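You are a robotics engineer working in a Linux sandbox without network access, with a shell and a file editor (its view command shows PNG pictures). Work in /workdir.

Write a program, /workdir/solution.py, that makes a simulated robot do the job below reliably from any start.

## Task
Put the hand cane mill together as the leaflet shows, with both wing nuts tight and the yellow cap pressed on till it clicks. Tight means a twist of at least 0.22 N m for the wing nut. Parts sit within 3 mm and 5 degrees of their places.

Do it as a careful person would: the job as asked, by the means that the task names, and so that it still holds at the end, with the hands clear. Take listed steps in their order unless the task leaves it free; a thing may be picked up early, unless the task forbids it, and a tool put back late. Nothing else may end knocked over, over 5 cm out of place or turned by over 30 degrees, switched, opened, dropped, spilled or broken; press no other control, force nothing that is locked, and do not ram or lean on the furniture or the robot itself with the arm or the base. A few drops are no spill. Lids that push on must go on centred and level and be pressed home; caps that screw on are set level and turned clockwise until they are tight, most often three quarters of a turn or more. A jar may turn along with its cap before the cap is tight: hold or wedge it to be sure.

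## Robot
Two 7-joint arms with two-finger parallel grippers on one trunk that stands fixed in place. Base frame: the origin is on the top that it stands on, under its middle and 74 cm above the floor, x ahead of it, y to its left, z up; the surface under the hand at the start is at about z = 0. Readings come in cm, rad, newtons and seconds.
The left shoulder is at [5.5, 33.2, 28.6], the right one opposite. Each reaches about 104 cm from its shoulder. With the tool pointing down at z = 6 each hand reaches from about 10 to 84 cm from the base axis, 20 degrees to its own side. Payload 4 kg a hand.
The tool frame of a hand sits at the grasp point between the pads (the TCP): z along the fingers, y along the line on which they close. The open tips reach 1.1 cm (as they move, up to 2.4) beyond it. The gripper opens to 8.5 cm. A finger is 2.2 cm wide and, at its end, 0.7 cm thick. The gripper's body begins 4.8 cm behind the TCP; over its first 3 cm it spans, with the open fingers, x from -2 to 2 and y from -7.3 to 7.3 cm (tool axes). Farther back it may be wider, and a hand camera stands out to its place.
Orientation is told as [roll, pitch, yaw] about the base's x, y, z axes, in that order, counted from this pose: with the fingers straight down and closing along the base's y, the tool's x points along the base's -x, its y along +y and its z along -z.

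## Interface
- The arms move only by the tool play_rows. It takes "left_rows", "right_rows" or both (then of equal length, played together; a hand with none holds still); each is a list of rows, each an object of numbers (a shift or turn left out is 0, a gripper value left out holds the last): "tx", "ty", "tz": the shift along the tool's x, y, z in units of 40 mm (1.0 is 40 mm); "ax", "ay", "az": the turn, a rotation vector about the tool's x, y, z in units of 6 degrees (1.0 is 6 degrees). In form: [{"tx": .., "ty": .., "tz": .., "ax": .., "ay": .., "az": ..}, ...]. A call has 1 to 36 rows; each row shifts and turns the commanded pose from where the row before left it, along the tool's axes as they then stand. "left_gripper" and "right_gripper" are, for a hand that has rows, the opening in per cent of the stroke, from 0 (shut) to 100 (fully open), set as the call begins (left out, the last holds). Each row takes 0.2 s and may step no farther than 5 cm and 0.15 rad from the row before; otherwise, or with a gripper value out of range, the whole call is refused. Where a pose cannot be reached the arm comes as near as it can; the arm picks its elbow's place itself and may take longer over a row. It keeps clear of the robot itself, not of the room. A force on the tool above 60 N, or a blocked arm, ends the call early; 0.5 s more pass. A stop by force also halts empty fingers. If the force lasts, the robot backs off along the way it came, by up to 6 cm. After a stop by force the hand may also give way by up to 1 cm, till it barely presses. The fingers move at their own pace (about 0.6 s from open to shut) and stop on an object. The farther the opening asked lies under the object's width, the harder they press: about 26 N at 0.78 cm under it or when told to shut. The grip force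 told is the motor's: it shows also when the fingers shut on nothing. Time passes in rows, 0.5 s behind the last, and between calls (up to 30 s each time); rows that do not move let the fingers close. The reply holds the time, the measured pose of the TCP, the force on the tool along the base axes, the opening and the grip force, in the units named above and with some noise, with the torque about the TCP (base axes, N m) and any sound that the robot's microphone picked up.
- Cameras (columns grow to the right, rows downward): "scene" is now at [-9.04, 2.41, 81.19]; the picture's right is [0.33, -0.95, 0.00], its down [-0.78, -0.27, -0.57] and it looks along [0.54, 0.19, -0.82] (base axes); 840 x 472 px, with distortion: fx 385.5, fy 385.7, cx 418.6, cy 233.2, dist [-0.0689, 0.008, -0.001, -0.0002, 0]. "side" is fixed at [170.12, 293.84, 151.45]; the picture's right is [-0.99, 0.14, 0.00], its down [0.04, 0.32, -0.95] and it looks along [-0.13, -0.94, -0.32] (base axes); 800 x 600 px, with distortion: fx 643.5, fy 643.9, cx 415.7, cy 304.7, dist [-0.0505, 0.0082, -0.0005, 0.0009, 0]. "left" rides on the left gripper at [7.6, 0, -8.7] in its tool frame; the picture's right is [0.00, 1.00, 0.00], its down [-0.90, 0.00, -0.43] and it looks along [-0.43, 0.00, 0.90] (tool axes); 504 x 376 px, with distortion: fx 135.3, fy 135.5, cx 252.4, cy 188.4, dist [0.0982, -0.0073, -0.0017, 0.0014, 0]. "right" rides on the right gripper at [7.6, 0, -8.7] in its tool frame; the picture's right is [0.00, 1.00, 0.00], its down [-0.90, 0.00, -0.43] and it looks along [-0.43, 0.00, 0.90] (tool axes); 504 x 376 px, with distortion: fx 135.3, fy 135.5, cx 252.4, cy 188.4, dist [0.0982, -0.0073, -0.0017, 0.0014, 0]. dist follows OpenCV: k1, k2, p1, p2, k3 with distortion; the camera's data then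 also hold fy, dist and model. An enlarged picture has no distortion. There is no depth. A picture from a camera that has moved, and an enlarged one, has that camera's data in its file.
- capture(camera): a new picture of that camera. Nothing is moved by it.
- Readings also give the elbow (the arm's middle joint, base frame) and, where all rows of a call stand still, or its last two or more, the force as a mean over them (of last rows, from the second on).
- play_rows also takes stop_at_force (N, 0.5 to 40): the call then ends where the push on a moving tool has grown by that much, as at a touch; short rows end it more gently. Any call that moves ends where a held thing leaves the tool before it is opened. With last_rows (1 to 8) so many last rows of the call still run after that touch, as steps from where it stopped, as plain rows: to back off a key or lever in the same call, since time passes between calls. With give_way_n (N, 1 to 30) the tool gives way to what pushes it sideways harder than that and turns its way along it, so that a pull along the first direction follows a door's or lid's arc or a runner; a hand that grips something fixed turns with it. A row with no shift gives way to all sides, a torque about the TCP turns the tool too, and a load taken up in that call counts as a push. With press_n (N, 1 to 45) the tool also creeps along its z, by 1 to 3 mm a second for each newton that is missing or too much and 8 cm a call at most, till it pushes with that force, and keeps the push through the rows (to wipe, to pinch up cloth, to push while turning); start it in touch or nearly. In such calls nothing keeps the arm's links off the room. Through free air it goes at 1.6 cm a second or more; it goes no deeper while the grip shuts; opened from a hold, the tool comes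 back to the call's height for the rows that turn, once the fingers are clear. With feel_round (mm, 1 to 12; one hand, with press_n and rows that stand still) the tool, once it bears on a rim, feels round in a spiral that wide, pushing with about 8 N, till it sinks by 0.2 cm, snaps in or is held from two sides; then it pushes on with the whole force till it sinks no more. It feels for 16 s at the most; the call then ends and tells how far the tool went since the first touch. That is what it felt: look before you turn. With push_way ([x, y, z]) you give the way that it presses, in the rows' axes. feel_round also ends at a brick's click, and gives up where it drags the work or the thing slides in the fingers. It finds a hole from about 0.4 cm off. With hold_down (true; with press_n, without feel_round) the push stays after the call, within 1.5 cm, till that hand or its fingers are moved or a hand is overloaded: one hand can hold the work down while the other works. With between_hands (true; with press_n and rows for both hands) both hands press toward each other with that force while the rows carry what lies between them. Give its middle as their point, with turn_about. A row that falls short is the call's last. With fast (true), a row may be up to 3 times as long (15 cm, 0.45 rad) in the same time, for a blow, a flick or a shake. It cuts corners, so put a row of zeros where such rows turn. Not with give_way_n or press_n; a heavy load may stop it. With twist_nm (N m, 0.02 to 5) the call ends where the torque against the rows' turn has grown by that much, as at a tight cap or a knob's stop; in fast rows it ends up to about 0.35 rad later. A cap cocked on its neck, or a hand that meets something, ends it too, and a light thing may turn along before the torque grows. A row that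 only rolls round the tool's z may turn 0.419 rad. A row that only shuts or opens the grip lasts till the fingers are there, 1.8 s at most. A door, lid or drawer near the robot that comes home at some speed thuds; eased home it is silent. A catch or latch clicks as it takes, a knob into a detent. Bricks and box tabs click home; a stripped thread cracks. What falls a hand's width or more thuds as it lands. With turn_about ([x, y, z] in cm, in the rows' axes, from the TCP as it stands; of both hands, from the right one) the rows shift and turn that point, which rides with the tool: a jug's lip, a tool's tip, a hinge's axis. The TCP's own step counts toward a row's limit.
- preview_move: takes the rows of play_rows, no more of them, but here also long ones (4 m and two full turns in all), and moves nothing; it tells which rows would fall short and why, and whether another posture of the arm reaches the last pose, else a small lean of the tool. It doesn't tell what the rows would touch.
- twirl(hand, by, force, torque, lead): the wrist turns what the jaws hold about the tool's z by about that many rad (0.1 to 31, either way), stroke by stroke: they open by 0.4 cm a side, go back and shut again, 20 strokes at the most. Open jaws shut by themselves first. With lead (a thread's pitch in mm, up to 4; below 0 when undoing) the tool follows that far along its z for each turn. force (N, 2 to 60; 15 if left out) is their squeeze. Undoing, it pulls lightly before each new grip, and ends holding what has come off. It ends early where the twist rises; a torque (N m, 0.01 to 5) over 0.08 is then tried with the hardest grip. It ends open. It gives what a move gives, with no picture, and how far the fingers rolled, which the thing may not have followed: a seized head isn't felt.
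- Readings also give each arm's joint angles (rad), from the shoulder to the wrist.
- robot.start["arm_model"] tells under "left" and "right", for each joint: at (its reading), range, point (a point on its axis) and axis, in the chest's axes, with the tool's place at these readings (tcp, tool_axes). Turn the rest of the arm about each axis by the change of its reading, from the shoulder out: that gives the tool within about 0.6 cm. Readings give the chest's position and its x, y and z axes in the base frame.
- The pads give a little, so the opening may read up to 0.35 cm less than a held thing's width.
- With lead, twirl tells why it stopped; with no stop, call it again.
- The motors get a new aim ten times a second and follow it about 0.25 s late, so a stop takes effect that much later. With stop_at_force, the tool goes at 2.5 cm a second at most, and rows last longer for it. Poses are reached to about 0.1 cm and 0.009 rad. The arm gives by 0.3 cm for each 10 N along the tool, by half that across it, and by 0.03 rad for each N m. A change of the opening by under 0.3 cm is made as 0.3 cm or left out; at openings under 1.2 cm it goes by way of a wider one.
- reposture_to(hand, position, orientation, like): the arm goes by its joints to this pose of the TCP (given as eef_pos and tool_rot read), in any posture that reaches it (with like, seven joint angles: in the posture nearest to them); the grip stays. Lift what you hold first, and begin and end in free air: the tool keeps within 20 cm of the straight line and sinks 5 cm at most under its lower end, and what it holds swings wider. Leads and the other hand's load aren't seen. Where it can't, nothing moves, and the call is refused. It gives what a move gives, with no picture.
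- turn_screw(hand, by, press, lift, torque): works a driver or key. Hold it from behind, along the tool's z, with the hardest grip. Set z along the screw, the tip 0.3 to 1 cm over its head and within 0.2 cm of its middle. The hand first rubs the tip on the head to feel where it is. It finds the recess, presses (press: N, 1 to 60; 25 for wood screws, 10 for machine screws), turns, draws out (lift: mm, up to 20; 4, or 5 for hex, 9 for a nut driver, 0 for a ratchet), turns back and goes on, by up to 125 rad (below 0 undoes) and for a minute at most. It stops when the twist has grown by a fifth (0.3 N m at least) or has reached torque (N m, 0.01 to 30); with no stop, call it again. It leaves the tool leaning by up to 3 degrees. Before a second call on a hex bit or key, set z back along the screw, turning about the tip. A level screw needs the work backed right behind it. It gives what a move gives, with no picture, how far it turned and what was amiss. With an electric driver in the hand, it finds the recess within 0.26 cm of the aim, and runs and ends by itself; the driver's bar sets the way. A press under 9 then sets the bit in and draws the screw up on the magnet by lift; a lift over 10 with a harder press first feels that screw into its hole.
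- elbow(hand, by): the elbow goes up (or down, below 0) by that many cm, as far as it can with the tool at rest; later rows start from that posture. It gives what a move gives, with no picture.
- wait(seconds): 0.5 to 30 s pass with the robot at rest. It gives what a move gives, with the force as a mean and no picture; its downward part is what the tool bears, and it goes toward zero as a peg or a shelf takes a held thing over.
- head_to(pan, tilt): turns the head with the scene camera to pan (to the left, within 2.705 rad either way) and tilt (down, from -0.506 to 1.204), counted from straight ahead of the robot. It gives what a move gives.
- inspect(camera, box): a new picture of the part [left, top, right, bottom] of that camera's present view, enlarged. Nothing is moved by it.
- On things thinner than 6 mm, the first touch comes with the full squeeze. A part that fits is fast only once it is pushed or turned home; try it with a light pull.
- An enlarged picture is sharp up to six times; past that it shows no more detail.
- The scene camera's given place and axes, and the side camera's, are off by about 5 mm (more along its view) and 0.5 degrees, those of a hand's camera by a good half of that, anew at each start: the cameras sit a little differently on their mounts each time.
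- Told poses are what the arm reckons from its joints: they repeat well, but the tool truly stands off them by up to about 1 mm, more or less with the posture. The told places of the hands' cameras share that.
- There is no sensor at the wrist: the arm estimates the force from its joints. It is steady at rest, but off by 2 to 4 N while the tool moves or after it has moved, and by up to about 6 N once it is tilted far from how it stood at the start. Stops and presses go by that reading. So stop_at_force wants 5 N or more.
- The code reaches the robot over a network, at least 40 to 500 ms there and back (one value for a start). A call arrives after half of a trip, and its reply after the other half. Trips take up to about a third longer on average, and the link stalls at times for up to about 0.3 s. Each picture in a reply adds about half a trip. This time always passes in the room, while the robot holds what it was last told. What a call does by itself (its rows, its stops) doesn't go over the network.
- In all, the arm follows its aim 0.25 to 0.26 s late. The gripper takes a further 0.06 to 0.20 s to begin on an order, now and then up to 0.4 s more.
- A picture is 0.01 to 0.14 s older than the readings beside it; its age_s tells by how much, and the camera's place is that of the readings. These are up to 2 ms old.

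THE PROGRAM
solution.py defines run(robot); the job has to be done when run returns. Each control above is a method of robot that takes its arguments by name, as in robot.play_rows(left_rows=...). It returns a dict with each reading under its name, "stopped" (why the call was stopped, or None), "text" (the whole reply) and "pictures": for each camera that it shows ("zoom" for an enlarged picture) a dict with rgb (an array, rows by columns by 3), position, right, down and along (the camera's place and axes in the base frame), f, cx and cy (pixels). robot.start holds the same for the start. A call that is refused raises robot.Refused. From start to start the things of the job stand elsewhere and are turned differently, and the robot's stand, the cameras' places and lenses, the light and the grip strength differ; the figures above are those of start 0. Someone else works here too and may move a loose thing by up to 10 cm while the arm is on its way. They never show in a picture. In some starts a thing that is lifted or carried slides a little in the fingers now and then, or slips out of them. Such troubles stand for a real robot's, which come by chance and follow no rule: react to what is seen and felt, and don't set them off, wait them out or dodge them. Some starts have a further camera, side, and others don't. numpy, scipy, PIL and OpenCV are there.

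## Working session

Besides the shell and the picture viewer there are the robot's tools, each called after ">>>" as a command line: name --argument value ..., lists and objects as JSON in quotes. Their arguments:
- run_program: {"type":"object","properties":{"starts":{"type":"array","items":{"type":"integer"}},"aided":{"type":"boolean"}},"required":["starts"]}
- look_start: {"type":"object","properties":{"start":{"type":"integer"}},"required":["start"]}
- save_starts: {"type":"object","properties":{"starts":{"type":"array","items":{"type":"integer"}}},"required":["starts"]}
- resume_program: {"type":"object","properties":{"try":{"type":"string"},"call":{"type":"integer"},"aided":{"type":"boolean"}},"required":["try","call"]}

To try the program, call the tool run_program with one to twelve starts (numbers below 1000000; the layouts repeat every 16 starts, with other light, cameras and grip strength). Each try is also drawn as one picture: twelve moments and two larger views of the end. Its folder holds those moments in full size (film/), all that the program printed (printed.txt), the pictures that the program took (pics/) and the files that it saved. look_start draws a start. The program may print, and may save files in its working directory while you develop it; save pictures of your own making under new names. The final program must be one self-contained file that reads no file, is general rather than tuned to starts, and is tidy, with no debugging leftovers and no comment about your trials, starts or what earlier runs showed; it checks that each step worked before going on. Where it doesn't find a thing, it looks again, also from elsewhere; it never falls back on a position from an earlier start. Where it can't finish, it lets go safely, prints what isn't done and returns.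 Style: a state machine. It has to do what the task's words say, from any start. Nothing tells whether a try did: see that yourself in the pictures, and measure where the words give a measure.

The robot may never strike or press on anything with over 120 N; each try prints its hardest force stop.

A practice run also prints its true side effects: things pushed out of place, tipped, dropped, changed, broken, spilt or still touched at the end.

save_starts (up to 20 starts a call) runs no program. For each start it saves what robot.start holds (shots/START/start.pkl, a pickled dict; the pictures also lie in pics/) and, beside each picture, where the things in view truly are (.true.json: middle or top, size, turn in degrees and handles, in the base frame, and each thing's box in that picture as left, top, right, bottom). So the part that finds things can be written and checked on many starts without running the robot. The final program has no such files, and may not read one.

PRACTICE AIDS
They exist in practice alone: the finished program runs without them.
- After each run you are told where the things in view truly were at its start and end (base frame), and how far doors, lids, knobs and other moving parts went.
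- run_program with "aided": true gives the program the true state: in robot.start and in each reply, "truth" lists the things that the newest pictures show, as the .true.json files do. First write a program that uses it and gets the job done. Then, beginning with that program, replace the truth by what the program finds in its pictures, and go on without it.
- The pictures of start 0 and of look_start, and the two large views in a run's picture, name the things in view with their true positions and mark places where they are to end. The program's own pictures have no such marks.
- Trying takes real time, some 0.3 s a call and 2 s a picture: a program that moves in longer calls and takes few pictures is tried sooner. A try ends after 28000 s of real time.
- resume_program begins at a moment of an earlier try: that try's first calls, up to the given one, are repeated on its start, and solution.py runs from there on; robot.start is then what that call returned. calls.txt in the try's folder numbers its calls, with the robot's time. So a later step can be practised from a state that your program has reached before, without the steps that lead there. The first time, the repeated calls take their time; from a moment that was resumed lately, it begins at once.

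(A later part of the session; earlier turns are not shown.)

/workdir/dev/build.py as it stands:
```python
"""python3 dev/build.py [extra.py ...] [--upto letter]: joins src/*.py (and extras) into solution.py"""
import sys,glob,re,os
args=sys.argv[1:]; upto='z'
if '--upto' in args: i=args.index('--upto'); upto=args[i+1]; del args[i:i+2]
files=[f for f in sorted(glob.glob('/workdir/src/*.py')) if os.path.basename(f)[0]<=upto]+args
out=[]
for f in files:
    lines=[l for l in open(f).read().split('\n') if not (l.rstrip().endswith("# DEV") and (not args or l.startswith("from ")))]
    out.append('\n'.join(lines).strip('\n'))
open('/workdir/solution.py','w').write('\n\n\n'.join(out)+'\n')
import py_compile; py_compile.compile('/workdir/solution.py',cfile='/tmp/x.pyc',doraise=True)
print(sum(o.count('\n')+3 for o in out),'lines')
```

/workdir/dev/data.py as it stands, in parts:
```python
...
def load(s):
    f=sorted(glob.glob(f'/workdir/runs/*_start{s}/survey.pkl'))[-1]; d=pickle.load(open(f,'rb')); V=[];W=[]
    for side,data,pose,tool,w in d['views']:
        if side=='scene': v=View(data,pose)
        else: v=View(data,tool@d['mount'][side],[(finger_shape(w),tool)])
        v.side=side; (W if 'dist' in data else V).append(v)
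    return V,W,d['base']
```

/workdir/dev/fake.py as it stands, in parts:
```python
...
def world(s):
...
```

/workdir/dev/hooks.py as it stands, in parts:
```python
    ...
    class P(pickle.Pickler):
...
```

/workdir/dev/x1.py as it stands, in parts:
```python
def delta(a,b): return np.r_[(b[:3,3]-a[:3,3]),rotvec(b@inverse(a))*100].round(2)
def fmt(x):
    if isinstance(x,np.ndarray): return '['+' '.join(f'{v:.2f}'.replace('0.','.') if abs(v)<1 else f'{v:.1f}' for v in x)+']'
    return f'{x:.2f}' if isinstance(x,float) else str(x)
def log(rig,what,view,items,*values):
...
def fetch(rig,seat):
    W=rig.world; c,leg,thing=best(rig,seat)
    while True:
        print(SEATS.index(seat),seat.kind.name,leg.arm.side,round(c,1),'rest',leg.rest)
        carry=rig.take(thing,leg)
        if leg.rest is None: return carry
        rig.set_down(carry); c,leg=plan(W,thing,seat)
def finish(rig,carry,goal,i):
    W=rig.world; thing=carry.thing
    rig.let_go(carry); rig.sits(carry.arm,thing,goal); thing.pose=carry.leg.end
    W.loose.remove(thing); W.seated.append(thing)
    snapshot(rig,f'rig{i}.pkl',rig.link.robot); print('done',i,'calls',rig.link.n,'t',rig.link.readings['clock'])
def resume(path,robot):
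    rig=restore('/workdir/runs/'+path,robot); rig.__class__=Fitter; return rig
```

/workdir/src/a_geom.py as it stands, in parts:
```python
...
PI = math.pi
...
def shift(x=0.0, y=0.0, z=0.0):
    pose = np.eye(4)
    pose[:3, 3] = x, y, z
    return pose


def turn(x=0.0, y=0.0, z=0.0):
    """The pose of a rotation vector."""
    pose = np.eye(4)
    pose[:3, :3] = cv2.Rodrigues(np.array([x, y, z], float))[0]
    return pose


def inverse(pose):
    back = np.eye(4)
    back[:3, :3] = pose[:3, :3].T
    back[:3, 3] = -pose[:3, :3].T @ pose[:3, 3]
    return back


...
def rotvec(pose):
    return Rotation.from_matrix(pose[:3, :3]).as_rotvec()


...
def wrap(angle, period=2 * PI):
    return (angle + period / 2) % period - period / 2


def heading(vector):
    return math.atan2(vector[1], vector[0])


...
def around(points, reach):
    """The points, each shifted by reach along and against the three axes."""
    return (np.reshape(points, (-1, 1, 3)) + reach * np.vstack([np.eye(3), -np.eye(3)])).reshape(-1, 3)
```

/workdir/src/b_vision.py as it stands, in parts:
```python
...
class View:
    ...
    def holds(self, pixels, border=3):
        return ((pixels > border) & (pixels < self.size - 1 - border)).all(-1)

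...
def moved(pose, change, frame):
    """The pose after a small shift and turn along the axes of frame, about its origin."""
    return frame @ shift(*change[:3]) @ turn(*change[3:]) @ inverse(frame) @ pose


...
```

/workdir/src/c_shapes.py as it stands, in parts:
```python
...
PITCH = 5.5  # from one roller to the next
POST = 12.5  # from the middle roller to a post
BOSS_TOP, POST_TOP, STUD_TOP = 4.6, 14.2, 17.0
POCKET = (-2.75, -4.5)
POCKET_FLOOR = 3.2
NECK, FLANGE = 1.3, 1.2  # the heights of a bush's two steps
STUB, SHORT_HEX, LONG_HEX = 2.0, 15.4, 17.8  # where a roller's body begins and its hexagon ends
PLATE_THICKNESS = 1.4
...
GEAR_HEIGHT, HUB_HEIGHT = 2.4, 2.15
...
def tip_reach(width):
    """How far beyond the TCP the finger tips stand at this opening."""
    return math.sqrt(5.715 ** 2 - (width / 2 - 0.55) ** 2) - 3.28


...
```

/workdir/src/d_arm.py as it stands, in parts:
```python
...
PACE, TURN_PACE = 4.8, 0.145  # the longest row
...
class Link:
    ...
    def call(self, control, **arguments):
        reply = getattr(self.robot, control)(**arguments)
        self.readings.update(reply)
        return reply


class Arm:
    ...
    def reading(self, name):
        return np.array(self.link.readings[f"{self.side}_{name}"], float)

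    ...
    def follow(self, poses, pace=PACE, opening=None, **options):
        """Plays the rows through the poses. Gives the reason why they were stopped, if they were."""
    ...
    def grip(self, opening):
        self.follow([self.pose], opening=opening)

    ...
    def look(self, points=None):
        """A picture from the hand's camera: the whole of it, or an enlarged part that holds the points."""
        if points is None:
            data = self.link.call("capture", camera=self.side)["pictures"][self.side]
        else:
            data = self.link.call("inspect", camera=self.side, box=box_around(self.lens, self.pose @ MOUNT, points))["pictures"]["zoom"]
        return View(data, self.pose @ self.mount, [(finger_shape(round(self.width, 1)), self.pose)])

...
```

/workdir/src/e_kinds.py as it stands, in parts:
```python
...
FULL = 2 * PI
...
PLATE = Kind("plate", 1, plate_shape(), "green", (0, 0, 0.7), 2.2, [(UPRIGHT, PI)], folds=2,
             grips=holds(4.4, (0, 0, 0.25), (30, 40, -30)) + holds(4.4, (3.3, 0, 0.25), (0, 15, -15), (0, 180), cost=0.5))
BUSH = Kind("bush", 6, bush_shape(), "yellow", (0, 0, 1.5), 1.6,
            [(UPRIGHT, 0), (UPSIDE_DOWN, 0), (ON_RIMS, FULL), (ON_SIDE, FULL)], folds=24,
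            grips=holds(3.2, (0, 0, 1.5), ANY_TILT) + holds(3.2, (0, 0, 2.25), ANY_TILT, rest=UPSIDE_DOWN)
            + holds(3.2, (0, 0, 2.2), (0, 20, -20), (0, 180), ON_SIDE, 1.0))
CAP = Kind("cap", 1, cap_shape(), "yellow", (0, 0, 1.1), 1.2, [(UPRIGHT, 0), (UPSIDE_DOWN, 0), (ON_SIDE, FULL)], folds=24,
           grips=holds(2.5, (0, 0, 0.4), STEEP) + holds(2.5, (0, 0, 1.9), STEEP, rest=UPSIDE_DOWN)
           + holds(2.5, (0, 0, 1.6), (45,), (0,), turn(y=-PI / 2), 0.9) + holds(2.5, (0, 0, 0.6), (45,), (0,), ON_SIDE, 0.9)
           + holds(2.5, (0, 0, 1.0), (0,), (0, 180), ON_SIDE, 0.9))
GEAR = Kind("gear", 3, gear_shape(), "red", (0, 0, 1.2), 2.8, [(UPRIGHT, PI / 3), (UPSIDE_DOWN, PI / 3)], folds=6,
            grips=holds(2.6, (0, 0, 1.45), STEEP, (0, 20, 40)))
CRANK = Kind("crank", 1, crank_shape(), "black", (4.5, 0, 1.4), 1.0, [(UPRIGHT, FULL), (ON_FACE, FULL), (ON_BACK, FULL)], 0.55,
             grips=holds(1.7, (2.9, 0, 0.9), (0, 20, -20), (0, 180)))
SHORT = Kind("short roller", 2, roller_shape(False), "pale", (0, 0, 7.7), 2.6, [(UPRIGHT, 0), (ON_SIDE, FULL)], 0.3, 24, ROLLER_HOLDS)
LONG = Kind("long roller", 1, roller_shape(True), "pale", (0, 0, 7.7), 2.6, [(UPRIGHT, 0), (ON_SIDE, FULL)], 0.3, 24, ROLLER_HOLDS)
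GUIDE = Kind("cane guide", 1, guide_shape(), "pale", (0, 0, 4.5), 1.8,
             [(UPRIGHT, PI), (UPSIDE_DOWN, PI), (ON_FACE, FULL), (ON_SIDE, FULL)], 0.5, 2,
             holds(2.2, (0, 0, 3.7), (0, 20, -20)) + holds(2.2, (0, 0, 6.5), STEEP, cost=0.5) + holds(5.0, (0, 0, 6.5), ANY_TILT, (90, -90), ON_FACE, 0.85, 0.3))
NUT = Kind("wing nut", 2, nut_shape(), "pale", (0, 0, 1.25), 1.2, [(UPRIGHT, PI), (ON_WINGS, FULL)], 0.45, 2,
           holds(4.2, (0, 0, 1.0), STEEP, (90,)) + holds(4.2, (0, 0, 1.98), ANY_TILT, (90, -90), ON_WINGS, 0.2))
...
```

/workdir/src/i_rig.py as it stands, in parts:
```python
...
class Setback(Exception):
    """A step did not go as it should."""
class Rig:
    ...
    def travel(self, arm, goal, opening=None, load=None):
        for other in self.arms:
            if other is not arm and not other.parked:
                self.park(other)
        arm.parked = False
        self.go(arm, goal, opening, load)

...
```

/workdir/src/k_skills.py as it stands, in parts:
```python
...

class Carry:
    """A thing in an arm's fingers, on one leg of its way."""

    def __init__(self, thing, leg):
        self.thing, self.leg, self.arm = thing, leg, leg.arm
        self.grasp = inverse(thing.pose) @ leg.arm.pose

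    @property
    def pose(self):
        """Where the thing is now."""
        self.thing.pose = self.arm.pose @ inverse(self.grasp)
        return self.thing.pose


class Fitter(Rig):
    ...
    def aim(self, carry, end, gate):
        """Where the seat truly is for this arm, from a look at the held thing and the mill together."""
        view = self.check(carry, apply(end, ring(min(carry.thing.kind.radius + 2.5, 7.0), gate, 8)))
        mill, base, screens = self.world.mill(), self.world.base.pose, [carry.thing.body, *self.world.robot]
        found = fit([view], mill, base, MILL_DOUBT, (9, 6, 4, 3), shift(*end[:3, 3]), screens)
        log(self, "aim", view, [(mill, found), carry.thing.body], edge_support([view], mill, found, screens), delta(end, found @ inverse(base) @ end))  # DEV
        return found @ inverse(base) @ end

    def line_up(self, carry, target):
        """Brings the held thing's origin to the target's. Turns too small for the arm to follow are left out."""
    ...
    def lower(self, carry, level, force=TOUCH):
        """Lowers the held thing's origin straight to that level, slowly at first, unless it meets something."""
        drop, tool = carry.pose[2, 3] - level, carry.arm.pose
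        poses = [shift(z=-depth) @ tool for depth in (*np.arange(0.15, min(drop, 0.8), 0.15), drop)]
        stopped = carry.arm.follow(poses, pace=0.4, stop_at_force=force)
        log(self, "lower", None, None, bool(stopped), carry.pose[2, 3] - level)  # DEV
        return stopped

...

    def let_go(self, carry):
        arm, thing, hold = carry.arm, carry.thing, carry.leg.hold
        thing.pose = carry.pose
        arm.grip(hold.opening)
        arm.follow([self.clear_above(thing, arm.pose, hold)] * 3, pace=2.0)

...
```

```bash
cd /workdir && cat > dev/e3.py <<'E'
def roll(arm,ang,dz=0,step=.4,**kw):
    n=math.ceil(abs(ang)/step); rows=[dict(az=math.degrees(ang/n)/6,tz=dz/n/4)]*n
    return arm.link.call('play_rows',**{arm.side+'_rows':rows},**kw)
def extra(r):
    return [l[:230] for l in r['text'].split('\n') if not l.startswith(('left','right','chest','head','clock'))]
def nut(rig,arm):
    r=rig.link.call('capture',camera=arm.side)
    t=[t for t in r['truth'] if 'nut' in str(t)]
    return str(t)[:0] or [{k:v for k,v in x.items() if k in('middle','turn','turn_deg','yaw')} for x in t]
def run(robot):
    rig=resume('017_start2/nut.pkl',robot); W=rig.world; carry=rig.carry; arm=carry.arm; goal=rig.goal; P=arm.pose; z0=P[2,3]
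    J=lambda w,r: print(w,fmt(arm.reading('joint angles')),fmt(delta(P,arm.pose)[:3]),arm.reading('torque')[2],arm.width,r['clock'],extra(r))
    print(fmt(arm.reading('joint angles')),nut(rig,arm))
    r=roll(arm,PI,press_n=4); J('fwd',r)
    arm.grip(5.4); r=roll(arm,-PI); J('back',r); arm.grip(0); print(nut(rig,arm))
    r=roll(arm,PI,dz=.1); J('fwd',r)
    arm.grip(5.4); r=roll(arm,-PI,step=.145); J('back',r); arm.grip(0); print(nut(rig,arm))
    for k in range(3):
        r=rig.link.call('twirl',hand=arm.side,by=2*PI,force=25,torque=.3,lead=2); J('twirl',r); print(nut(rig,arm))
E
python3 dev/build.py dev/hooks.py dev/x1.py dev/e3.py; python3 - <<'E'
import json,glob
f=sorted(glob.glob('/workdir/shots/2/pics/*scene.true.json')+glob.glob('/workdir/shots/2/*scene.true.json'))[0]
d=json.load(open(f)); print(type(d)); print([x for x in (d if isinstance(d,list) else d.get('things',d)) if 'nut' in str(x)][:1])
E
```

```text
1453 lines
<class 'dict'>
[{'name': 'wing nut', 'centre': [50.0, 53.2, 0.7], 'size': [4.2, 1.8, 2.5], 'yaw': 113.0, 'tilt': 113, 'foot_top_z': [-0.6, 2.0], 'box': [269, 180, 282, 188]}]
```

>>> resume_program --try "017_start2" --call 261 --aided true

```text
start 2: the program ran to its end; ended at 677 s after 17 calls; force stops 0; side effects: none; picture: runs/020_start2/film.png
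truly, at the start (base frame, cm): flanged bush middle [43.4, 4.9, 1.3], turned -1.0 degrees; flanged bush middle [59.6, -23.6, 1.3], turned 90.0 degrees; flanged bush middle [47.0, -13.2, 1.3], turned -23.0 degrees; flanged bush middle [31.0, 23.9, 1.3], turned 165.0 degrees; flanged bush middle [49.9, 6.8, 1.3], turned -32.0 degrees; flanged bush middle [36.5, -25.5, 1.3], turned 127.0 degrees; short-shaft roller middle [20.2, 5.2, 7.7], turned 170.0 degrees; gear middle [32.9, 46.6, 1.2], turned 70.0 degrees; long-shaft roller middle [51.7, -21.8, 9.4], turned -81.0 degrees; gear middle [42.2, 49.8, 1.2], turned -49.0 degrees; short-shaft roller middle [54.9, -12.8, 7.7], turned 96.0 degrees; gear middle [56.5, 32.4, 1.2], turned -57.0 degrees; bearing plate middle [57.1, 9.1, 0.7], turned -94.0 degrees; crank middle [56.1, 61.8, 3.9], turned 30.0 degrees; cane guide middle [22.1, 25.1, 4.5], turned 47.0 degrees; wing nut middle [50.0, 53.2, 0.7], turned 113.0 degrees
truly, at the end (base frame, cm): flanged bush middle [40.0, 19.5, 15.6], turned 127.0 degrees; flanged bush middle [40.1, 25.1, 15.6], turned -19.0 degrees; flanged bush middle [40.1, 30.5, 15.6], turned -98.0 degrees; short-shaft roller middle [40.1, 19.5, 11.5], turned -105.0 degrees; gear middle [32.9, 46.6, 1.2], turned 70.0 degrees; long-shaft roller middle [40.1, 25.1, 13.2], turned -30.0 degrees; gear middle [42.2, 49.8, 1.2], turned -49.0 degrees; short-shaft roller middle [40.1, 30.4, 11.5], turned -30.0 degrees; gear middle [56.5, 32.4, 1.2], turned -57.0 degrees; bearing plate middle [40.0, 25.0, 14.9], turned -90.0 degrees; crank middle [56.1, 61.8, 3.9], turned 30.0 degrees; cane guide middle [44.5, 22.3, 7.7], turned 90.0 degrees; wing nut middle [50.0, 53.2, 0.7], turned 113.0 degrees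; wing nut middle [40.0, 12.5, 17.1], turned 119.0 degrees; shaft cap middle [41.2, 67.2, 1.1], turned 23.0 degrees; roller block middle [36.0, -8.0, 1.4], turned 90.0 degrees
[.74 .34 .26 1.8 -.10 .98 -.95] [{'yaw': 113.0}, {'yaw': 119.0}]
fwd [.19 .38 -.47 1.8 .21 .98 1.9] [.09 .05 -.11] 0.02 4.16 567.6 []
back [1.4 .81 1.6 1.9 -.83 1.4 -.17] [-.02 .00 -.29] 0.03 5.44 572.4 []
[{'yaw': 113.0}, {'yaw': -61.0}]
fwd [-.05 .47 -.83 1.8 .40 1.0 1.7] [.11 .10 -.35] -0.1 4.16 577.4 []
back [.50 .34 -.06 1.8 .03 .96 -1.1] [-.01 -.01 -.38] -0.06 5.41 583.7 []
[{'yaw': 113.0}, {'yaw': 119.0}]
twirl [-.05 .48 -.84 1.8 .41 1.0 1.7] [.02 .01 -.47] -0.1 6.11 608.4 ['fingers rolled: 6.283', 'strokes: 3']
[{'yaw': 113.0}, {'yaw': 119.0}]
twirl [-.04 .48 -.84 1.8 .42 1.0 1.7] [.01 .02 -.56] -0.02 6.11 642.4 ['fingers rolled: 6.283', 'strokes: 4']
[{'yaw': 113.0}, {'yaw': 119.0}]
twirl [-.01 .49 -.81 1.8 .42 1.1 1.7] [.02 .00 -.64] -0.13 6.11 676.2 ['fingers rolled: 6.283', 'strokes: 4']
[{'yaw': 113.0}, {'yaw': 119.0}]
```

```bash
cd /workdir && sed -i 's/rig.__class__=Fitter; return rig/rig.__class__=Fitter; rig.link.readings.update(robot.start); return rig/' dev/x1.py && python3 - <<'E'
s=open('dev/e3.py').read()
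s=s[:s.index('    r=roll(arm,PI,press_n=4)')].replace("in('middle','turn','turn_deg','yaw')","in('centre','yaw')").replace("for x in t]","for x in t if x['centre'][2]>5]")
s+='''    for k in range(3):
        r=rig.link.call('twirl',hand=arm.side,by=31,force=25,torque=.4,lead=1.25); J('twirl',r); print(r['stopped'],nut(rig,arm))
'''
open('dev/e3.py','w').write(s)
E
python3 dev/build.py dev/hooks.py dev/x1.py dev/e3.py; tail -n 2 runs/020_start2/calls.txt
```

```text
1449 lines
277 676.2 s twirl
278 676.4 s capture
```

>>> resume_program --try "020_start2" --call 278 --aided true

```text
start 2: the program ran to its end; ended at 776 s after 7 calls; force stops 0; side effects: none; picture: runs/021_start2/film.png
truly, at the start (base frame, cm): flanged bush middle [43.4, 4.9, 1.3], turned -1.0 degrees; flanged bush middle [59.6, -23.6, 1.3], turned 90.0 degrees; flanged bush middle [47.0, -13.2, 1.3], turned -23.0 degrees; flanged bush middle [31.0, 23.9, 1.3], turned 165.0 degrees; flanged bush middle [49.9, 6.8, 1.3], turned -32.0 degrees; flanged bush middle [36.5, -25.5, 1.3], turned 127.0 degrees; short-shaft roller middle [20.2, 5.2, 7.7], turned 170.0 degrees; gear middle [32.9, 46.6, 1.2], turned 70.0 degrees; long-shaft roller middle [51.7, -21.8, 9.4], turned -81.0 degrees; gear middle [42.2, 49.8, 1.2], turned -49.0 degrees; short-shaft roller middle [54.9, -12.8, 7.7], turned 96.0 degrees; gear middle [56.5, 32.4, 1.2], turned -57.0 degrees; bearing plate middle [57.1, 9.1, 0.7], turned -94.0 degrees; crank middle [56.1, 61.8, 3.9], turned 30.0 degrees; cane guide middle [22.1, 25.1, 4.5], turned 47.0 degrees; wing nut middle [50.0, 53.2, 0.7], turned 113.0 degrees
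truly, at the end (base frame, cm): flanged bush middle [40.0, 19.5, 15.6], turned 127.0 degrees; flanged bush middle [40.1, 25.1, 15.6], turned -19.0 degrees; flanged bush middle [40.1, 30.5, 15.6], turned -98.0 degrees; short-shaft roller middle [40.1, 19.5, 11.5], turned -105.0 degrees; gear middle [32.9, 46.6, 1.2], turned 70.0 degrees; long-shaft roller middle [40.1, 25.1, 13.2], turned -30.0 degrees; gear middle [42.2, 49.8, 1.2], turned -49.0 degrees; short-shaft roller middle [40.1, 30.4, 11.5], turned -30.0 degrees; gear middle [56.5, 32.4, 1.2], turned -57.0 degrees; bearing plate middle [40.0, 25.0, 14.9], turned -90.0 degrees; crank middle [56.1, 61.8, 3.9], turned 30.0 degrees; cane guide middle [44.5, 22.3, 7.7], turned 90.0 degrees; wing nut middle [50.0, 53.2, 0.7], turned 113.0 degrees; wing nut middle [40.0, 12.5, 16.8], turned 88.0 degrees; roller block middle [36.0, -8.0, 1.4], turned 90.0 degrees
[-.01 .49 -.81 1.8 .42 1.1 1.7] [{'centre': [40.0, 12.5, 17.1], 'yaw': 119.0}]
twirl [.12 .44 -.61 1.8 .32 1.0 .99] [.07 .06 -.50] 0.16 1.57 752.4 ['fingers rolled: 12.723', 'strokes: 6', 'stopped: the grip shut on nothing']
the grip shut on nothing [{'centre': [40.0, 12.5, 16.9], 'yaw': 97.0}]
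twirl [.10 .44 -.62 1.8 .32 1.00 1.1] [.05 .06 -.51] 0.08 2.48 763.8 ['fingers rolled: 0.017', 'strokes: 2', 'stopped: the twist at the wrist rose to the torque asked for']
the twist at the wrist rose to the torque asked for [{'centre': [40.0, 12.5, 16.8], 'yaw': 94.0}]
twirl [.09 .44 -.65 1.8 .34 .99 1.1] [.03 .03 -.51] 0.18 2.48 775.2 ['fingers rolled: 0.017', 'strokes: 2', 'stopped: the twist at the wrist rose to the torque asked for']
the twist at the wrist rose to the torque asked for [{'centre': [40.0, 12.5, 16.8], 'yaw': 88.0}]
```

```bash
cd /workdir && python3 - <<'E'
s=open('dev/e3.py').read()
s=s[:s.index("    for k in range(3):")]
s+='''    P=arm.pose
    for k in range(8):
        arm.grip(5.4); roll(arm,-PI,step=.145); arm.grip(0); y0=arm.pose; t0=arm.reading('torque')[2]
        r=roll(arm,PI,dz=.0625,step=.145,twist_nm=.35); J('fwd %.2f %.2f'%(rotvec(inverse(y0)@arm.pose)[2],t0),r)
        if r['stopped']: break
    print(nut(rig,arm)); y0=arm.pose
    for k in range(14):
        r=roll(arm,.04); r2=rig.link.call('wait',seconds=.5); print(fmt(rotvec(inverse(y0)@arm.pose)[2]),r['left_torque'][2],r2['left_torque'][2],arm.width,extra(r),nut(rig,arm)[0]['yaw'],end=' | ')
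    arm.grip(5.4); print('open',arm.reading('torque'),nut(rig,arm))
'''
open('dev/e3.py','w').write(s)
E
python3 dev/build.py dev/hooks.py dev/x1.py dev/e3.py
```

```text
1456 lines
```

>>> resume_program --try "020_start2" --call 278 --aided true

```text
start 2: the program ran to its end; ended at 774 s after 66 calls; force stops 0; side effects: none; picture: runs/022_start2/film.png
truly, at the start (base frame, cm): flanged bush middle [43.4, 4.9, 1.3], turned -1.0 degrees; flanged bush middle [59.6, -23.6, 1.3], turned 90.0 degrees; flanged bush middle [47.0, -13.2, 1.3], turned -23.0 degrees; flanged bush middle [31.0, 23.9, 1.3], turned 165.0 degrees; flanged bush middle [49.9, 6.8, 1.3], turned -32.0 degrees; flanged bush middle [36.5, -25.5, 1.3], turned 127.0 degrees; short-shaft roller middle [20.2, 5.2, 7.7], turned 170.0 degrees; gear middle [32.9, 46.6, 1.2], turned 70.0 degrees; long-shaft roller middle [51.7, -21.8, 9.4], turned -81.0 degrees; gear middle [42.2, 49.8, 1.2], turned -49.0 degrees; short-shaft roller middle [54.9, -12.8, 7.7], turned 96.0 degrees; gear middle [56.5, 32.4, 1.2], turned -57.0 degrees; bearing plate middle [57.1, 9.1, 0.7], turned -94.0 degrees; crank middle [56.1, 61.8, 3.9], turned 30.0 degrees; cane guide middle [22.1, 25.1, 4.5], turned 47.0 degrees; wing nut middle [50.0, 53.2, 0.7], turned 113.0 degrees
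truly, at the end (base frame, cm): flanged bush middle [40.0, 19.5, 15.6], turned 127.0 degrees; flanged bush middle [40.1, 25.1, 15.6], turned -19.0 degrees; flanged bush middle [40.1, 30.5, 15.6], turned -98.0 degrees; short-shaft roller middle [40.1, 19.5, 11.5], turned -105.0 degrees; gear middle [32.9, 46.6, 1.2], turned 70.0 degrees; long-shaft roller middle [40.1, 25.1, 13.2], turned -30.0 degrees; gear middle [42.2, 49.8, 1.2], turned -49.0 degrees; short-shaft roller middle [40.1, 30.4, 11.5], turned -30.0 degrees; gear middle [56.5, 32.4, 1.2], turned -57.0 degrees; bearing plate middle [40.0, 25.0, 14.9], turned -90.0 degrees; crank middle [56.1, 61.8, 3.9], turned 30.0 degrees; cane guide middle [44.5, 22.3, 7.7], turned 90.0 degrees; wing nut middle [50.0, 53.2, 0.7], turned 113.0 degrees; wing nut middle [40.0, 12.5, 16.9], turned 101.0 degrees; shaft cap middle [41.2, 67.2, 1.1], turned 23.0 degrees; roller block middle [36.0, -8.0, 1.4], turned 90.0 degrees
[-.01 .49 -.81 1.8 .42 1.1 1.7] [{'centre': [40.0, 12.5, 17.1], 'yaw': 119.0}]
fwd -3.14 0.04 [-.01 .48 -.79 1.8 .40 1.0 1.7] [.06 .03 -.06] 0.08 4.16 690.1 []
fwd -3.14 0.10 [-.01 .48 -.80 1.8 .41 1.0 1.7] [.02 .03 -.07] 0.01 4.16 703.2 []
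fwd 3.14 0.03 [.00 .47 -.78 1.8 .39 1.0 1.7] [.09 .04 -.06] 0.14 4.16 717.3 []
fwd 3.14 0.00 [-.00 .47 -.79 1.8 .40 1.0 1.7] [.04 .03 -.06] 0.14 4.19 730.3 []
fwd 0.27 0.19 [.50 .37 -.08 1.8 .06 .99 -.85] [.03 -.01 -.02] -0.33 4.19 739.4 ['stopped in row 3 (left hand): the torque grew by the amount asked; the commanded pose is now the measured one']
[{'centre': [40.0, 12.5, 16.9], 'yaw': 105.0}]
0.02 0.22 0.05 4.19 [] 104.0 | 0.06 0.33 0.27 4.19 [] 102.0 | 0.10 0.31 0.06 4.19 [] 102.0 | 0.14 0.44 0.41 4.19 [] 101.0 | 0.19 0.41 0.05 4.19 [] 101.0 | 0.22 0.33 0.14 4.19 [] 101.0 | 0.27 0.36 0.11 4.19 [] 100.0 | 0.31 0.19 -0.12 4.16 [] 100.0 | 0.35 0.16 0.07 4.16 [] 100.0 | 0.39 0.12 0.04 4.13 [] 100.0 | 0.44 0.09 -0.23 4.08 [] 100.0 | 0.48 0.12 -0.28 4.03 [] 101.0 | 0.52 -0.05 -0.01 3.97 [] 101.0 | 0.56 -0.15 -0.21 3.87 [] 101.0 | open [ 0.25 -0.1   0.  ] [{'centre': [40.0, 12.5, 16.9], 'yaw': 101.0}]
```

```bash
cd /workdir && python3 - <<'E'
s=open('dev/e3.py').read()
s=s[:s.index("    P=arm.pose\n    for k in range(8)")]
s+='''    P=arm.pose; roll(arm,-PI/2,step=.145); arm.grip(0); y0=arm.pose
    def steps(n):
      y0=arm.pose
      for k in range(n):
        r=roll(arm,.05); print(fmt(rotvec(inverse(y0)@arm.pose)[2]),r['left_torque'][2],arm.width,*extra(r),nut(rig,arm)[0]['yaw'],end=' | ')
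      print()
    steps(6); roll(arm,PI/2-.3,step=.145); arm.grip(5.4); roll(arm,-PI/2,step=.145); arm.grip(0);  roll(arm,PI/2,step=.145)
    arm.grip(5.4); roll(arm,-PI/2,step=.145); arm.grip(0);  print(nut(rig,arm),arm.width); roll(arm,PI/2,step=.145)
    for k in range(8):
        arm.grip(5.4); roll(arm,-PI,step=.145); arm.grip(0); y0=arm.pose; t0=arm.reading('torque')[2]
        r=roll(arm,PI,dz=.0625,step=.145,twist_nm=.45); J('fwd %.2f %.2f'%(rotvec(inverse(y0)@arm.pose)[2],t0),r); print(nut(rig,arm))
        if r['stopped']: break
    steps(16)
    arm.grip(5.4); print('open',arm.reading('torque'),nut(rig,arm))
'''
open('dev/e3.py','w').write(s)
E
python3 dev/build.py dev/hooks.py dev/x1.py dev/e3.py
```

```text
1461 lines
```

>>> resume_program --try "020_start2" --call 278 --aided true

```text
start 2: the program ran to its end; ended at 767 s after 74 calls; force stops 0; side effects: none; picture: runs/023_start2/film.png
truly, at the start (base frame, cm): flanged bush middle [43.4, 4.9, 1.3], turned -1.0 degrees; flanged bush middle [59.6, -23.6, 1.3], turned 90.0 degrees; flanged bush middle [47.0, -13.2, 1.3], turned -23.0 degrees; flanged bush middle [31.0, 23.9, 1.3], turned 165.0 degrees; flanged bush middle [49.9, 6.8, 1.3], turned -32.0 degrees; flanged bush middle [36.5, -25.5, 1.3], turned 127.0 degrees; short-shaft roller middle [20.2, 5.2, 7.7], turned 170.0 degrees; gear middle [32.9, 46.6, 1.2], turned 70.0 degrees; long-shaft roller middle [51.7, -21.8, 9.4], turned -81.0 degrees; gear middle [42.2, 49.8, 1.2], turned -49.0 degrees; short-shaft roller middle [54.9, -12.8, 7.7], turned 96.0 degrees; gear middle [56.5, 32.4, 1.2], turned -57.0 degrees; bearing plate middle [57.1, 9.1, 0.7], turned -94.0 degrees; crank middle [56.1, 61.8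, 3.9], turned 30.0 degrees; cane guide middle [22.1, 25.1, 4.5], turned 47.0 degrees; wing nut middle [50.0, 53.2, 0.7], turned 113.0 degrees
truly, at the end (base frame, cm): flanged bush middle [40.0, 19.5, 15.6], turned 127.0 degrees; flanged bush middle [40.1, 25.1, 15.6], turned -19.0 degrees; flanged bush middle [40.1, 30.5, 15.6], turned -98.0 degrees; short-shaft roller middle [40.1, 19.5, 11.5], turned -105.0 degrees; gear middle [32.9, 46.6, 1.2], turned 70.0 degrees; long-shaft roller middle [40.1, 25.1, 13.2], turned -30.0 degrees; gear middle [42.2, 49.8, 1.2], turned -49.0 degrees; short-shaft roller middle [40.1, 30.4, 11.5], turned -30.0 degrees; gear middle [56.5, 32.4, 1.2], turned -57.0 degrees; bearing plate middle [40.0, 25.0, 14.9], turned -90.0 degrees; crank middle [56.1, 61.8, 3.9], turned 30.0 degrees; cane guide middle [44.5, 22.3, 7.7], turned 90.0 degrees; wing nut middle [50.0, 53.2, 0.7], turned 113.0 degrees; wing nut middle [40.0, 12.5, 16.8], turned 78.0 degrees; roller block middle [36.0, -8.0, 1.4], turned 90.0 degrees
[-.01 .49 -.81 1.8 .42 1.1 1.7] [{'centre': [40.0, 12.5, 17.1], 'yaw': 119.0}]
0.04 -0.05 1.63 117.0 | 0.10 -0.01 1.63 114.0 | 0.15 -0.11 1.63 111.0 | 0.20 -0.03 1.63 108.0 | 0.24 0.15 1.63 105.0 | 0.30 -0.01 1.63 103.0 | 
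[{'centre': [40.0, 12.5, 17.0], 'yaw': -60.0}] 1.63
fwd 3.14 -0.05 [.00 .48 -.79 1.8 .41 1.0 1.7] [.09 .02 -.04] 0.01 1.6 721.2 []
[{'centre': [40.0, 12.5, 16.9], 'yaw': 32.0}]
fwd 3.13 -0.08 [.01 .47 -.77 1.8 .39 1.0 1.7] [.11 .03 -.04] 0.01 1.6 735.5 []
[{'centre': [40.0, 12.5, 16.9], 'yaw': -145.0}]
fwd 1.98 0.08 [.21 .39 -.46 1.8 .22 1.0 .70] [.02 -.02 .40] -0.17 0.48 747.2 ['stopped in row 15 (left hand): the torque grew by the amount asked; the commanded pose is now the measured one']
[{'centre': [40.0, 12.5, 16.9], 'yaw': 96.0}]
0.03 0.62 0.56 96.0 | 0.07 0.75 0.61 94.0 | 0.12 0.73 0.67 93.0 | 0.17 0.81 0.72 91.0 | 0.22 0.86 0.77 90.0 | 0.27 0.83 0.83 90.0 | 0.32 0.64 0.96 89.0 | 0.37 0.9 1.04 88.0 | 0.41 0.85 1.09 87.0 | 0.46 0.97 1.15 86.0 | 0.51 0.96 1.25 85.0 | 0.56 0.98 1.31 84.0 | 0.61 1.0 1.41 83.0 | 0.66 1.15 1.44 81.0 | 0.71 1.28 1.52 80.0 | 0.76 1.18 1.6 78.0 | 
open [ 0.29 -0.15 -0.02] [{'centre': [40.0, 12.5, 16.8], 'yaw': 78.0}]
```

```bash
cd /workdir && cat > src/j_seats.py <<'E'
from i_rig import *  # DEV


# ----------------------------------------------------------------------------------------------
# The parts' places on the mill, in the leaflet's order
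# ----------------------------------------------------------------------------------------------
class Seat:
    """A part's place in the base's frame. gates: the heights over it at which the part meets a hole or a pin.
    sweep: the angles through which the hand turns it there. upright: how much it matters that the tool
    stands upright. yaws: the ways in which the part may be turned."""

    def __init__(self, kind, place, gates, sweep=(0.0,), upright=1.5, yaws=(0.0,)):
        self.kind, self.at, self.gates = kind, shift(*place), gates
        self.sweep, self.upright, self.yaws = sweep, upright, yaws
        self.rise = gates[0] + 3.0

    def poses(self, world):
        return [world.base.pose @ self.at @ turn(z=yaw) for yaw in self.yaws]


BORES = (0.0, -PITCH, PITCH)
ROLLER_FOOT, PLATE_TOP = BOSS_TOP + FLANGE - STUB, POST_TOP + PLATE_THICKNESS
GEAR_FOOT = PLATE_TOP + FLANGE
SHORT_TOP, LONG_TOP, SPIGOT_TOP = ROLLER_FOOT + SHORT_HEX, ROLLER_FOOT + LONG_HEX, ROLLER_FOOT + 18.8
CRANK_FOOT = GEAR_FOOT + GEAR_HEIGHT
WIGGLE = (-0.55, 0.0, 0.55)
SEATS = [
    *(Seat(BUSH, (x, 0, BOSS_TOP - NECK), (NECK,)) for x in BORES),
    Seat(GUIDE, (*POCKET, POCKET_FLOOR), (BOSS_TOP - POCKET_FLOOR,)),
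    *(Seat(SHORT if x else LONG, (x, 0, ROLLER_FOOT), (STUB,)) for x in BORES),
    Seat(PLATE, (0, 0, POST_TOP), (SPIGOT_TOP - POST_TOP, STUD_TOP - POST_TOP)),
    *(Seat(BUSH, (x, 0, PLATE_TOP - NECK), ((SHORT_TOP if x else SPIGOT_TOP) - PLATE_TOP + NECK, NECK)) for x in BORES),
    *(Seat(NUT, (x, 0, PLATE_TOP), (STUD_TOP - PLATE_TOP,), np.linspace(0, -4, 9), 1000, np.arange(6) * PI / 6) for x in (-POST, POST)),
    *(Seat(GEAR, (x, 0, GEAR_FOOT), ((SHORT_TOP if x else SPIGOT_TOP) - GEAR_FOOT,), WIGGLE) for x in BORES),
    Seat(CRANK, (0, 0, CRANK_FOOT), (SPIGOT_TOP - CRANK_FOOT,), WIGGLE),
    Seat(CAP, (0, 0, CRANK_FOOT + HUB_HEIGHT), (SPIGOT_TOP - CRANK_FOOT - HUB_HEIGHT,), upright=1000),
]
E
python3 - <<'E'
s=open('src/k_skills.py').read()
s=s.replace('''

class Carry:''','''THREAD_PITCH, THREAD_LENGTH = 0.125, 0.75
TIGHT = 0.45  # N m, with room for the arm's error of reckoning
HUB_HOLD = holds(1.7, (0, 0, 0.5), (0,))[0]  # on a wing nut's hub, where the pads' edges drive the wings


def circling(tool, point, angle, sink=0.0):
    """The tool's poses a row apart as it goes round the vertical through the point, sinking on the way."""
    shares = np.linspace(0, 1, math.ceil(abs(angle) / (0.98 * TURN_PACE)) + 1)[1:]
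    return [moved(tool, (0, 0, -sink * share, 0, 0, angle * share), shift(*point)) for share in shares]


class Carry:''')
s=s.replace('''    def let_go(self''','''    def screw_down(self, carry, goal):
        """Starts the held wing nut on its thread and turns it by half turns till it twice resists the twist."""
        arm, stud, first = carry.arm, carry.pose[:3, 3], carry.arm.pose
        arm.follow(circling(first, stud, -PI / 2), press_n=6)
        start = turn(z=heading(-first[:3, 0])) @ HUB_HOLD.pose
        angle, total, resisted = -PI / 2, PI / 2, False
        for stroke in range(20):
            back = PI / 2 if stroke == 0 else PI if angle < 0.2 - PI else 0.0
            angle += back
            foot = goal[2, 3] + max(0.0, THREAD_LENGTH - THREAD_PITCH * total / FULL)
            tool = shift(*stud[:2], foot) @ turn(z=angle) @ start
            arm.grip(5.6)
            arm.follow([*circling(arm.pose, stud, back), tool, tool])
            arm.grip(0)
            if not 0.3 < arm.width < 3.0:
                raise Setback("the wing nut is not on its stud")
            way = min(-PI - angle, -0.8)
            stopped = arm.follow(circling(tool, stud, way, 0.1), twist_nm=TIGHT)
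            gone = wrap(heading(tool[:3, 0]) - heading(arm.pose[:3, 0]) - PI / 2) + PI / 2
            angle, total = angle - gone, total + gone
            log(self, "stroke", None, None, bool(stopped), gone, total / FULL, arm.width, arm.reading("torque")[2], arm.reading("contact_force"))  # DEV
            if stopped and resisted and gone < 0.7:
                carry.grasp = HUB_HOLD.pose
                return
            resisted = bool(stopped)
        raise Setback("the wing nut does not get tight")

    def let_go(self''')
open('src/k_skills.py','w').write(s)
E
cat > dev/e3.py <<'E'
def truth(rig,word,zmin=5):
    r=rig.link.call('capture',camera='scene'); r2=rig.link.call('capture',camera=[a for a in rig.arms if not a.parked][0].side)
    return sorted({(*t['centre'],t['yaw'],t.get('tilt',0)) for t in r['truth']+r2['truth'] if word in t['name'] and t['centre'][2]>zmin})
def run(robot):
    rig=resume('016_start2/rig10.pkl',robot); W=rig.world
    for i in (11,12):
        seat=SEATS[i]; carry=fetch(rig,seat); end=carry.leg.end
        rig.travel(carry.arm, shift(z=seat.gates[0] + 2.0) @ end @ carry.grasp, load=carry.thing)
        for k in range(2):
            goal=rig.aim(carry,end,seat.gates[0]); rig.line_up(carry,shift(z=seat.gates[0]+.4)@goal)
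        rig.lower(carry,goal[2,3]+.3); rig.screw_down(carry,goal)
        print(truth(rig,'nut'))
        goal=goal@turn(z=heading(carry.pose[:3,0])-heading(goal[:3,0])); carry.leg.end=end@turn(z=heading(carry.pose[:3,0])-heading(end[:3,0]))
        finish(rig,carry,goal,i)
E
python3 dev/build.py dev/hooks.py dev/x1.py dev/e3.py
```

```text
1506 lines
```

>>> resume_program --try "016_start2" --call 233 --aided true

```text
start 2: the program crashed; ended at 752 s after 89 calls; force stops 0; side effects: trapiche nut2 is still touched; picture: runs/024_start2/film.png
truly, at the start (base frame, cm): flanged bush middle [43.4, 4.9, 1.3], turned -1.0 degrees; flanged bush middle [59.6, -23.6, 1.3], turned 90.0 degrees; flanged bush middle [47.0, -13.2, 1.3], turned -23.0 degrees; flanged bush middle [31.0, 23.9, 1.3], turned 165.0 degrees; flanged bush middle [49.9, 6.8, 1.3], turned -32.0 degrees; flanged bush middle [36.5, -25.5, 1.3], turned 127.0 degrees; short-shaft roller middle [20.2, 5.2, 7.7], turned 170.0 degrees; gear middle [32.9, 46.6, 1.2], turned 70.0 degrees; long-shaft roller middle [51.7, -21.8, 9.4], turned -81.0 degrees; gear middle [42.2, 49.8, 1.2], turned -49.0 degrees; short-shaft roller middle [54.9, -12.8, 7.7], turned 96.0 degrees; gear middle [56.5, 32.4, 1.2], turned -57.0 degrees; bearing plate middle [57.1, 9.1, 0.7], turned -94.0 degrees; crank middle [56.1, 61.8, 3.9], turned 30.0 degrees; cane guide middle [22.1, 25.1, 4.5], turned 47.0 degrees; wing nut middle [50.0, 53.2, 0.7], turned 113.0 degrees
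truly, at the end (base frame, cm): flanged bush middle [40.0, 19.5, 15.6], turned 127.0 degrees; flanged bush middle [40.1, 25.1, 15.6], turned -19.0 degrees; flanged bush middle [40.1, 30.5, 15.6], turned -98.0 degrees; short-shaft roller middle [40.1, 19.5, 11.5], turned -105.0 degrees; gear middle [32.9, 46.6, 1.2], turned 70.0 degrees; long-shaft roller middle [40.1, 25.1, 13.2], turned -30.0 degrees; gear middle [42.2, 49.8, 1.2], turned -49.0 degrees; short-shaft roller middle [40.1, 30.4, 11.5], turned -30.0 degrees; gear middle [56.5, 32.4, 1.2], turned -57.0 degrees; bearing plate middle [40.0, 25.0, 14.9], turned -90.0 degrees; crank middle [56.1, 61.8, 3.9], turned 30.0 degrees; cane guide middle [44.5, 22.3, 7.7], turned 90.0 degrees; wing nut middle [50.0, 53.2, 0.7], turned 113.0 degrees; wing nut middle [40.0, 12.5, 17.0], turned 140.0 degrees; shaft cap middle [41.2, 67.2, 1.1], turned 23.0 degrees; roller block middle [36.0, -8.0, 1.4], turned 90.0 degrees
11 wing nut left 10.1 rest 0
  237 sight 0.61 [-.33 .07 .00 -.00 .00 .01]
  238 down [-.05 .04 -.02 -.38 -.15 .03]
  241 check 0.58 [.17 -.05 -.34 .36 1.2 .56] 4.19 -0.50
  243 check 0.60 [-.03 -.00 .03 -.09 -.34 -.30] 4.19 -1.60
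  247 line 3 [-.03 .03 .11 .15 -.22 -.34]
  248 lower True 0.38
  251 sight 0.58 [-.06 -.00 -.00 .00 -.00 -.57]
11 wing nut left 0.5 rest None
  253 sight 0.67 [-.04 -.00 .00 .00 .00 .05]
  254 down [-.09 -.03 .03 .20 .20 .32]
  257 check 0.60 [-.05 -.04 .12 -.29 1.0 -.54] 4.19 -0.70
  259 check 0.66 [.02 .03 -.02 1.2 -.19 1.1] 4.19 -0.70
  259 aim 0.83 [-.05 -.02 -.07 -.00 -.00 .13]
  263 line 3 [.03 .05 -.06 -.49 .03 -.24]
  264 check 0.64 [.02 .00 -.02 .40 -.43 .14] 4.19 0.00
  264 aim 0.85 [-.02 -.04 -.08 -.00 -.00 .01]
  265 line 1 [-.01 -.02 .08 -.67 .59 -.27]
  266 lower True 0.47
  271 stroke False 3.14 0.75 1.73 -0.03 [-.30 3.2 -6.7]
  275 stroke False 3.13 1.25 1.63 -0.08 [-3.2 8.5 2.2]
  279 stroke False 3.15 1.75 1.68 0.12 [1.2 6.9 -4.4]
  283 stroke False 3.13 2.25 1.57 0.01 [-1.3 6.9 2.2]
  287 stroke False 3.15 2.75 1.60 0.02 [2.0 7.8 -1.1]
  291 stroke False 3.14 3.25 1.60 -0.08 [2.9 8.1 2.2]
  295 stroke False 3.14 3.75 1.63 0.03 [4.5 10.7 .10]
  299 stroke False 3.14 4.25 1.60 0.04 [4.7 14.0 2.5]
  303 stroke False 3.14 4.75 2.80 0.02 [3.4 15.6 .80]
  307 stroke False 3.14 5.25 0.48 -0.04 [5.7 17.3 .90]
  311 stroke False 3.14 5.75 2.85 0.08 [4.8 20.7 4.6]
  315 stroke False 3.14 6.25 0.48 0.05 [7.9 19.8 -3.8]
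  319 stroke True 0.44 6.32 0.00 -0.01 [-2.2 -3.8 -.80]
Traceback (most recent call last):
  File "solution.py", line 1501, in run
    rig.lower(carry,goal[2,3]+.3); rig.screw_down(carry,goal)
                                   ~~~~~~~~~~~~~~^^^^^^^^^^^^
  File "solution.py", line 1390, in screw_down
    raise Setback("the wing nut is not on its stud")
<run_path>.Setback: the wing nut is not on its stud
```

```bash
cd /workdir && cat > dev/e4.py <<'E'
def run(robot):
    rig=resume('016_start2/rig10.pkl',robot); W=rig.world; arm=rig.arms[0]; arm.parked=False
    P=arm.pose; S=P[:3,3].copy()
    def pr(w): print(w,fmt(arm.pose[:3,3]-S),fmt((arm.pose[:3,2]*100)[:2]),fmt(arm.reading('contact_force')),arm.width,end='  ')
    arm.follow(circling(P,S,-PI/2),press_n=6); pr('first'); print()
    tool=shift(z=-.55)@P@shift(z=tip_reach(4.2)-tip_reach(1.7))
    for k in range(4):
        arm.grip(5.6); pr('O')
        arm.follow([*circling(arm.pose,S,PI if k else PI/2),tool,tool]); pr('B')
        arm.grip(0); pr('S')
        arm.follow(circling(tool,S,-PI,.1),twist_nm=.45); pr('T'); print(); tool=shift(z=-.0625)@tool
    v=arm.look(around(S,3)); cv2.imwrite('v.jpg',v.rgb[...,::-1])
E
python3 dev/build.py dev/hooks.py dev/x1.py dev/e4.py; sed -n 264,272p runs/024_start2/calls.txt
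```

```text
1504 lines
264 561.4 s inspect
265 562.4 s play_rows
266 564.9 s play_rows
267 568.0 s play_rows
268 569.6 s play_rows
269 573.1 s play_rows
270 574.6 s play_rows
271 579.9 s play_rows
272 581.8 s play_rows
```

>>> resume_program --try "024_start2" --call 266

```text
start 2: the program ran to its end; ended at 626 s after 18 calls; force stops 0; side effects: trapiche nut2 is still touched; picture: runs/025_start2/film.png
truly, at the start (base frame, cm): flanged bush middle [43.4, 4.9, 1.3], turned -1.0 degrees; flanged bush middle [59.6, -23.6, 1.3], turned 90.0 degrees; flanged bush middle [47.0, -13.2, 1.3], turned -23.0 degrees; flanged bush middle [31.0, 23.9, 1.3], turned 165.0 degrees; flanged bush middle [49.9, 6.8, 1.3], turned -32.0 degrees; flanged bush middle [36.5, -25.5, 1.3], turned 127.0 degrees; short-shaft roller middle [20.2, 5.2, 7.7], turned 170.0 degrees; gear middle [32.9, 46.6, 1.2], turned 70.0 degrees; long-shaft roller middle [51.7, -21.8, 9.4], turned -81.0 degrees; gear middle [42.2, 49.8, 1.2], turned -49.0 degrees; short-shaft roller middle [54.9, -12.8, 7.7], turned 96.0 degrees; gear middle [56.5, 32.4, 1.2], turned -57.0 degrees; bearing plate middle [57.1, 9.1, 0.7], turned -94.0 degrees; crank middle [56.1, 61.8, 3.9], turned 30.0 degrees; cane guide middle [22.1, 25.1, 4.5], turned 47.0 degrees; wing nut middle [50.0, 53.2, 0.7], turned 113.0 degrees
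truly, at the end (base frame, cm): flanged bush middle [40.0, 19.5, 15.6], turned 127.0 degrees; flanged bush middle [40.1, 25.1, 15.6], turned -19.0 degrees; flanged bush middle [40.1, 30.5, 15.6], turned -98.0 degrees; short-shaft roller middle [40.1, 19.5, 11.5], turned -105.0 degrees; gear middle [32.9, 46.6, 1.2], turned 70.0 degrees; long-shaft roller middle [40.1, 25.1, 13.2], turned -30.0 degrees; gear middle [42.2, 49.8, 1.2], turned -49.0 degrees; short-shaft roller middle [40.1, 30.4, 11.5], turned -30.0 degrees; gear middle [56.5, 32.4, 1.2], turned -57.0 degrees; bearing plate middle [40.0, 25.0, 14.9], turned -90.0 degrees; crank middle [56.1, 61.8, 3.9], turned 30.0 degrees; cane guide middle [44.5, 22.3, 7.7], turned 90.0 degrees; wing nut middle [50.0, 53.2, 0.7], turned 113.0 degrees; wing nut middle [40.0, 12.5, 17.3], turned 62.0 degrees; shaft cap middle [41.2, 67.2, 1.1], turned 23.0 degrees; roller block middle [36.0, -8.0, 1.4], turned 90.0 degrees
first [.07 -.10 -.03] [-1.2 -.48] [-1.7 .80 6.4] 4.19  
O [.07 -.10 -.03] [-1.2 -.48] [.10 -.20 .00] 5.63  B [.05 .01 -.62] [.26 -.95] [-.50 .20 -1.0] 5.63  S [.02 .03 -.62] [.16 -1.1] [-1.6 .90 -.90] 1.73  T [-.03 -.16 -.67] [-.70 1.2] [-2.5 -4.0 -10.0] 1.73  
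O [-.03 -.16 -.67] [-.69 1.2] [-.20 -.30 -.90] 5.6  B [.06 .15 -.11] [1.2 -.77] [-.40 -.90 -.60] 5.6  S [.08 .14 -.11] [1.2 -.77] [.40 -1.2 -.60] 1.6  T [-.12 -.28 -.16] [-.51 .52] [-1.5 -4.6 3.8] 1.6  
O [-.13 -.26 -.17] [-.51 .52] [.20 .00 .10] 5.63  B [.18 .26 -.73] [.37 -.78] [.50 -.30 -.20] 5.6  S [.17 .27 -.72] [.36 -.78] [.00 .00 .00] 1.68  T [-.17 -.37 -.74] [-.77 .66] [-1.5 -6.6 -7.3] 1.68  
O [-.17 -.38 -.74] [-.77 .66] [-.20 -1.1 -.70] 5.57  B [.15 .37 -.21] [.60 -.57] [-.40 -.70 -1.3] 5.57  S [.18 .35 -.22] [1.0 -.81] [1.3 -1.5 -.80] 1.6  T [-.21 -.46 -.29] [-.88 .27] [-3.7 -8.3 6.1] 1.6
```

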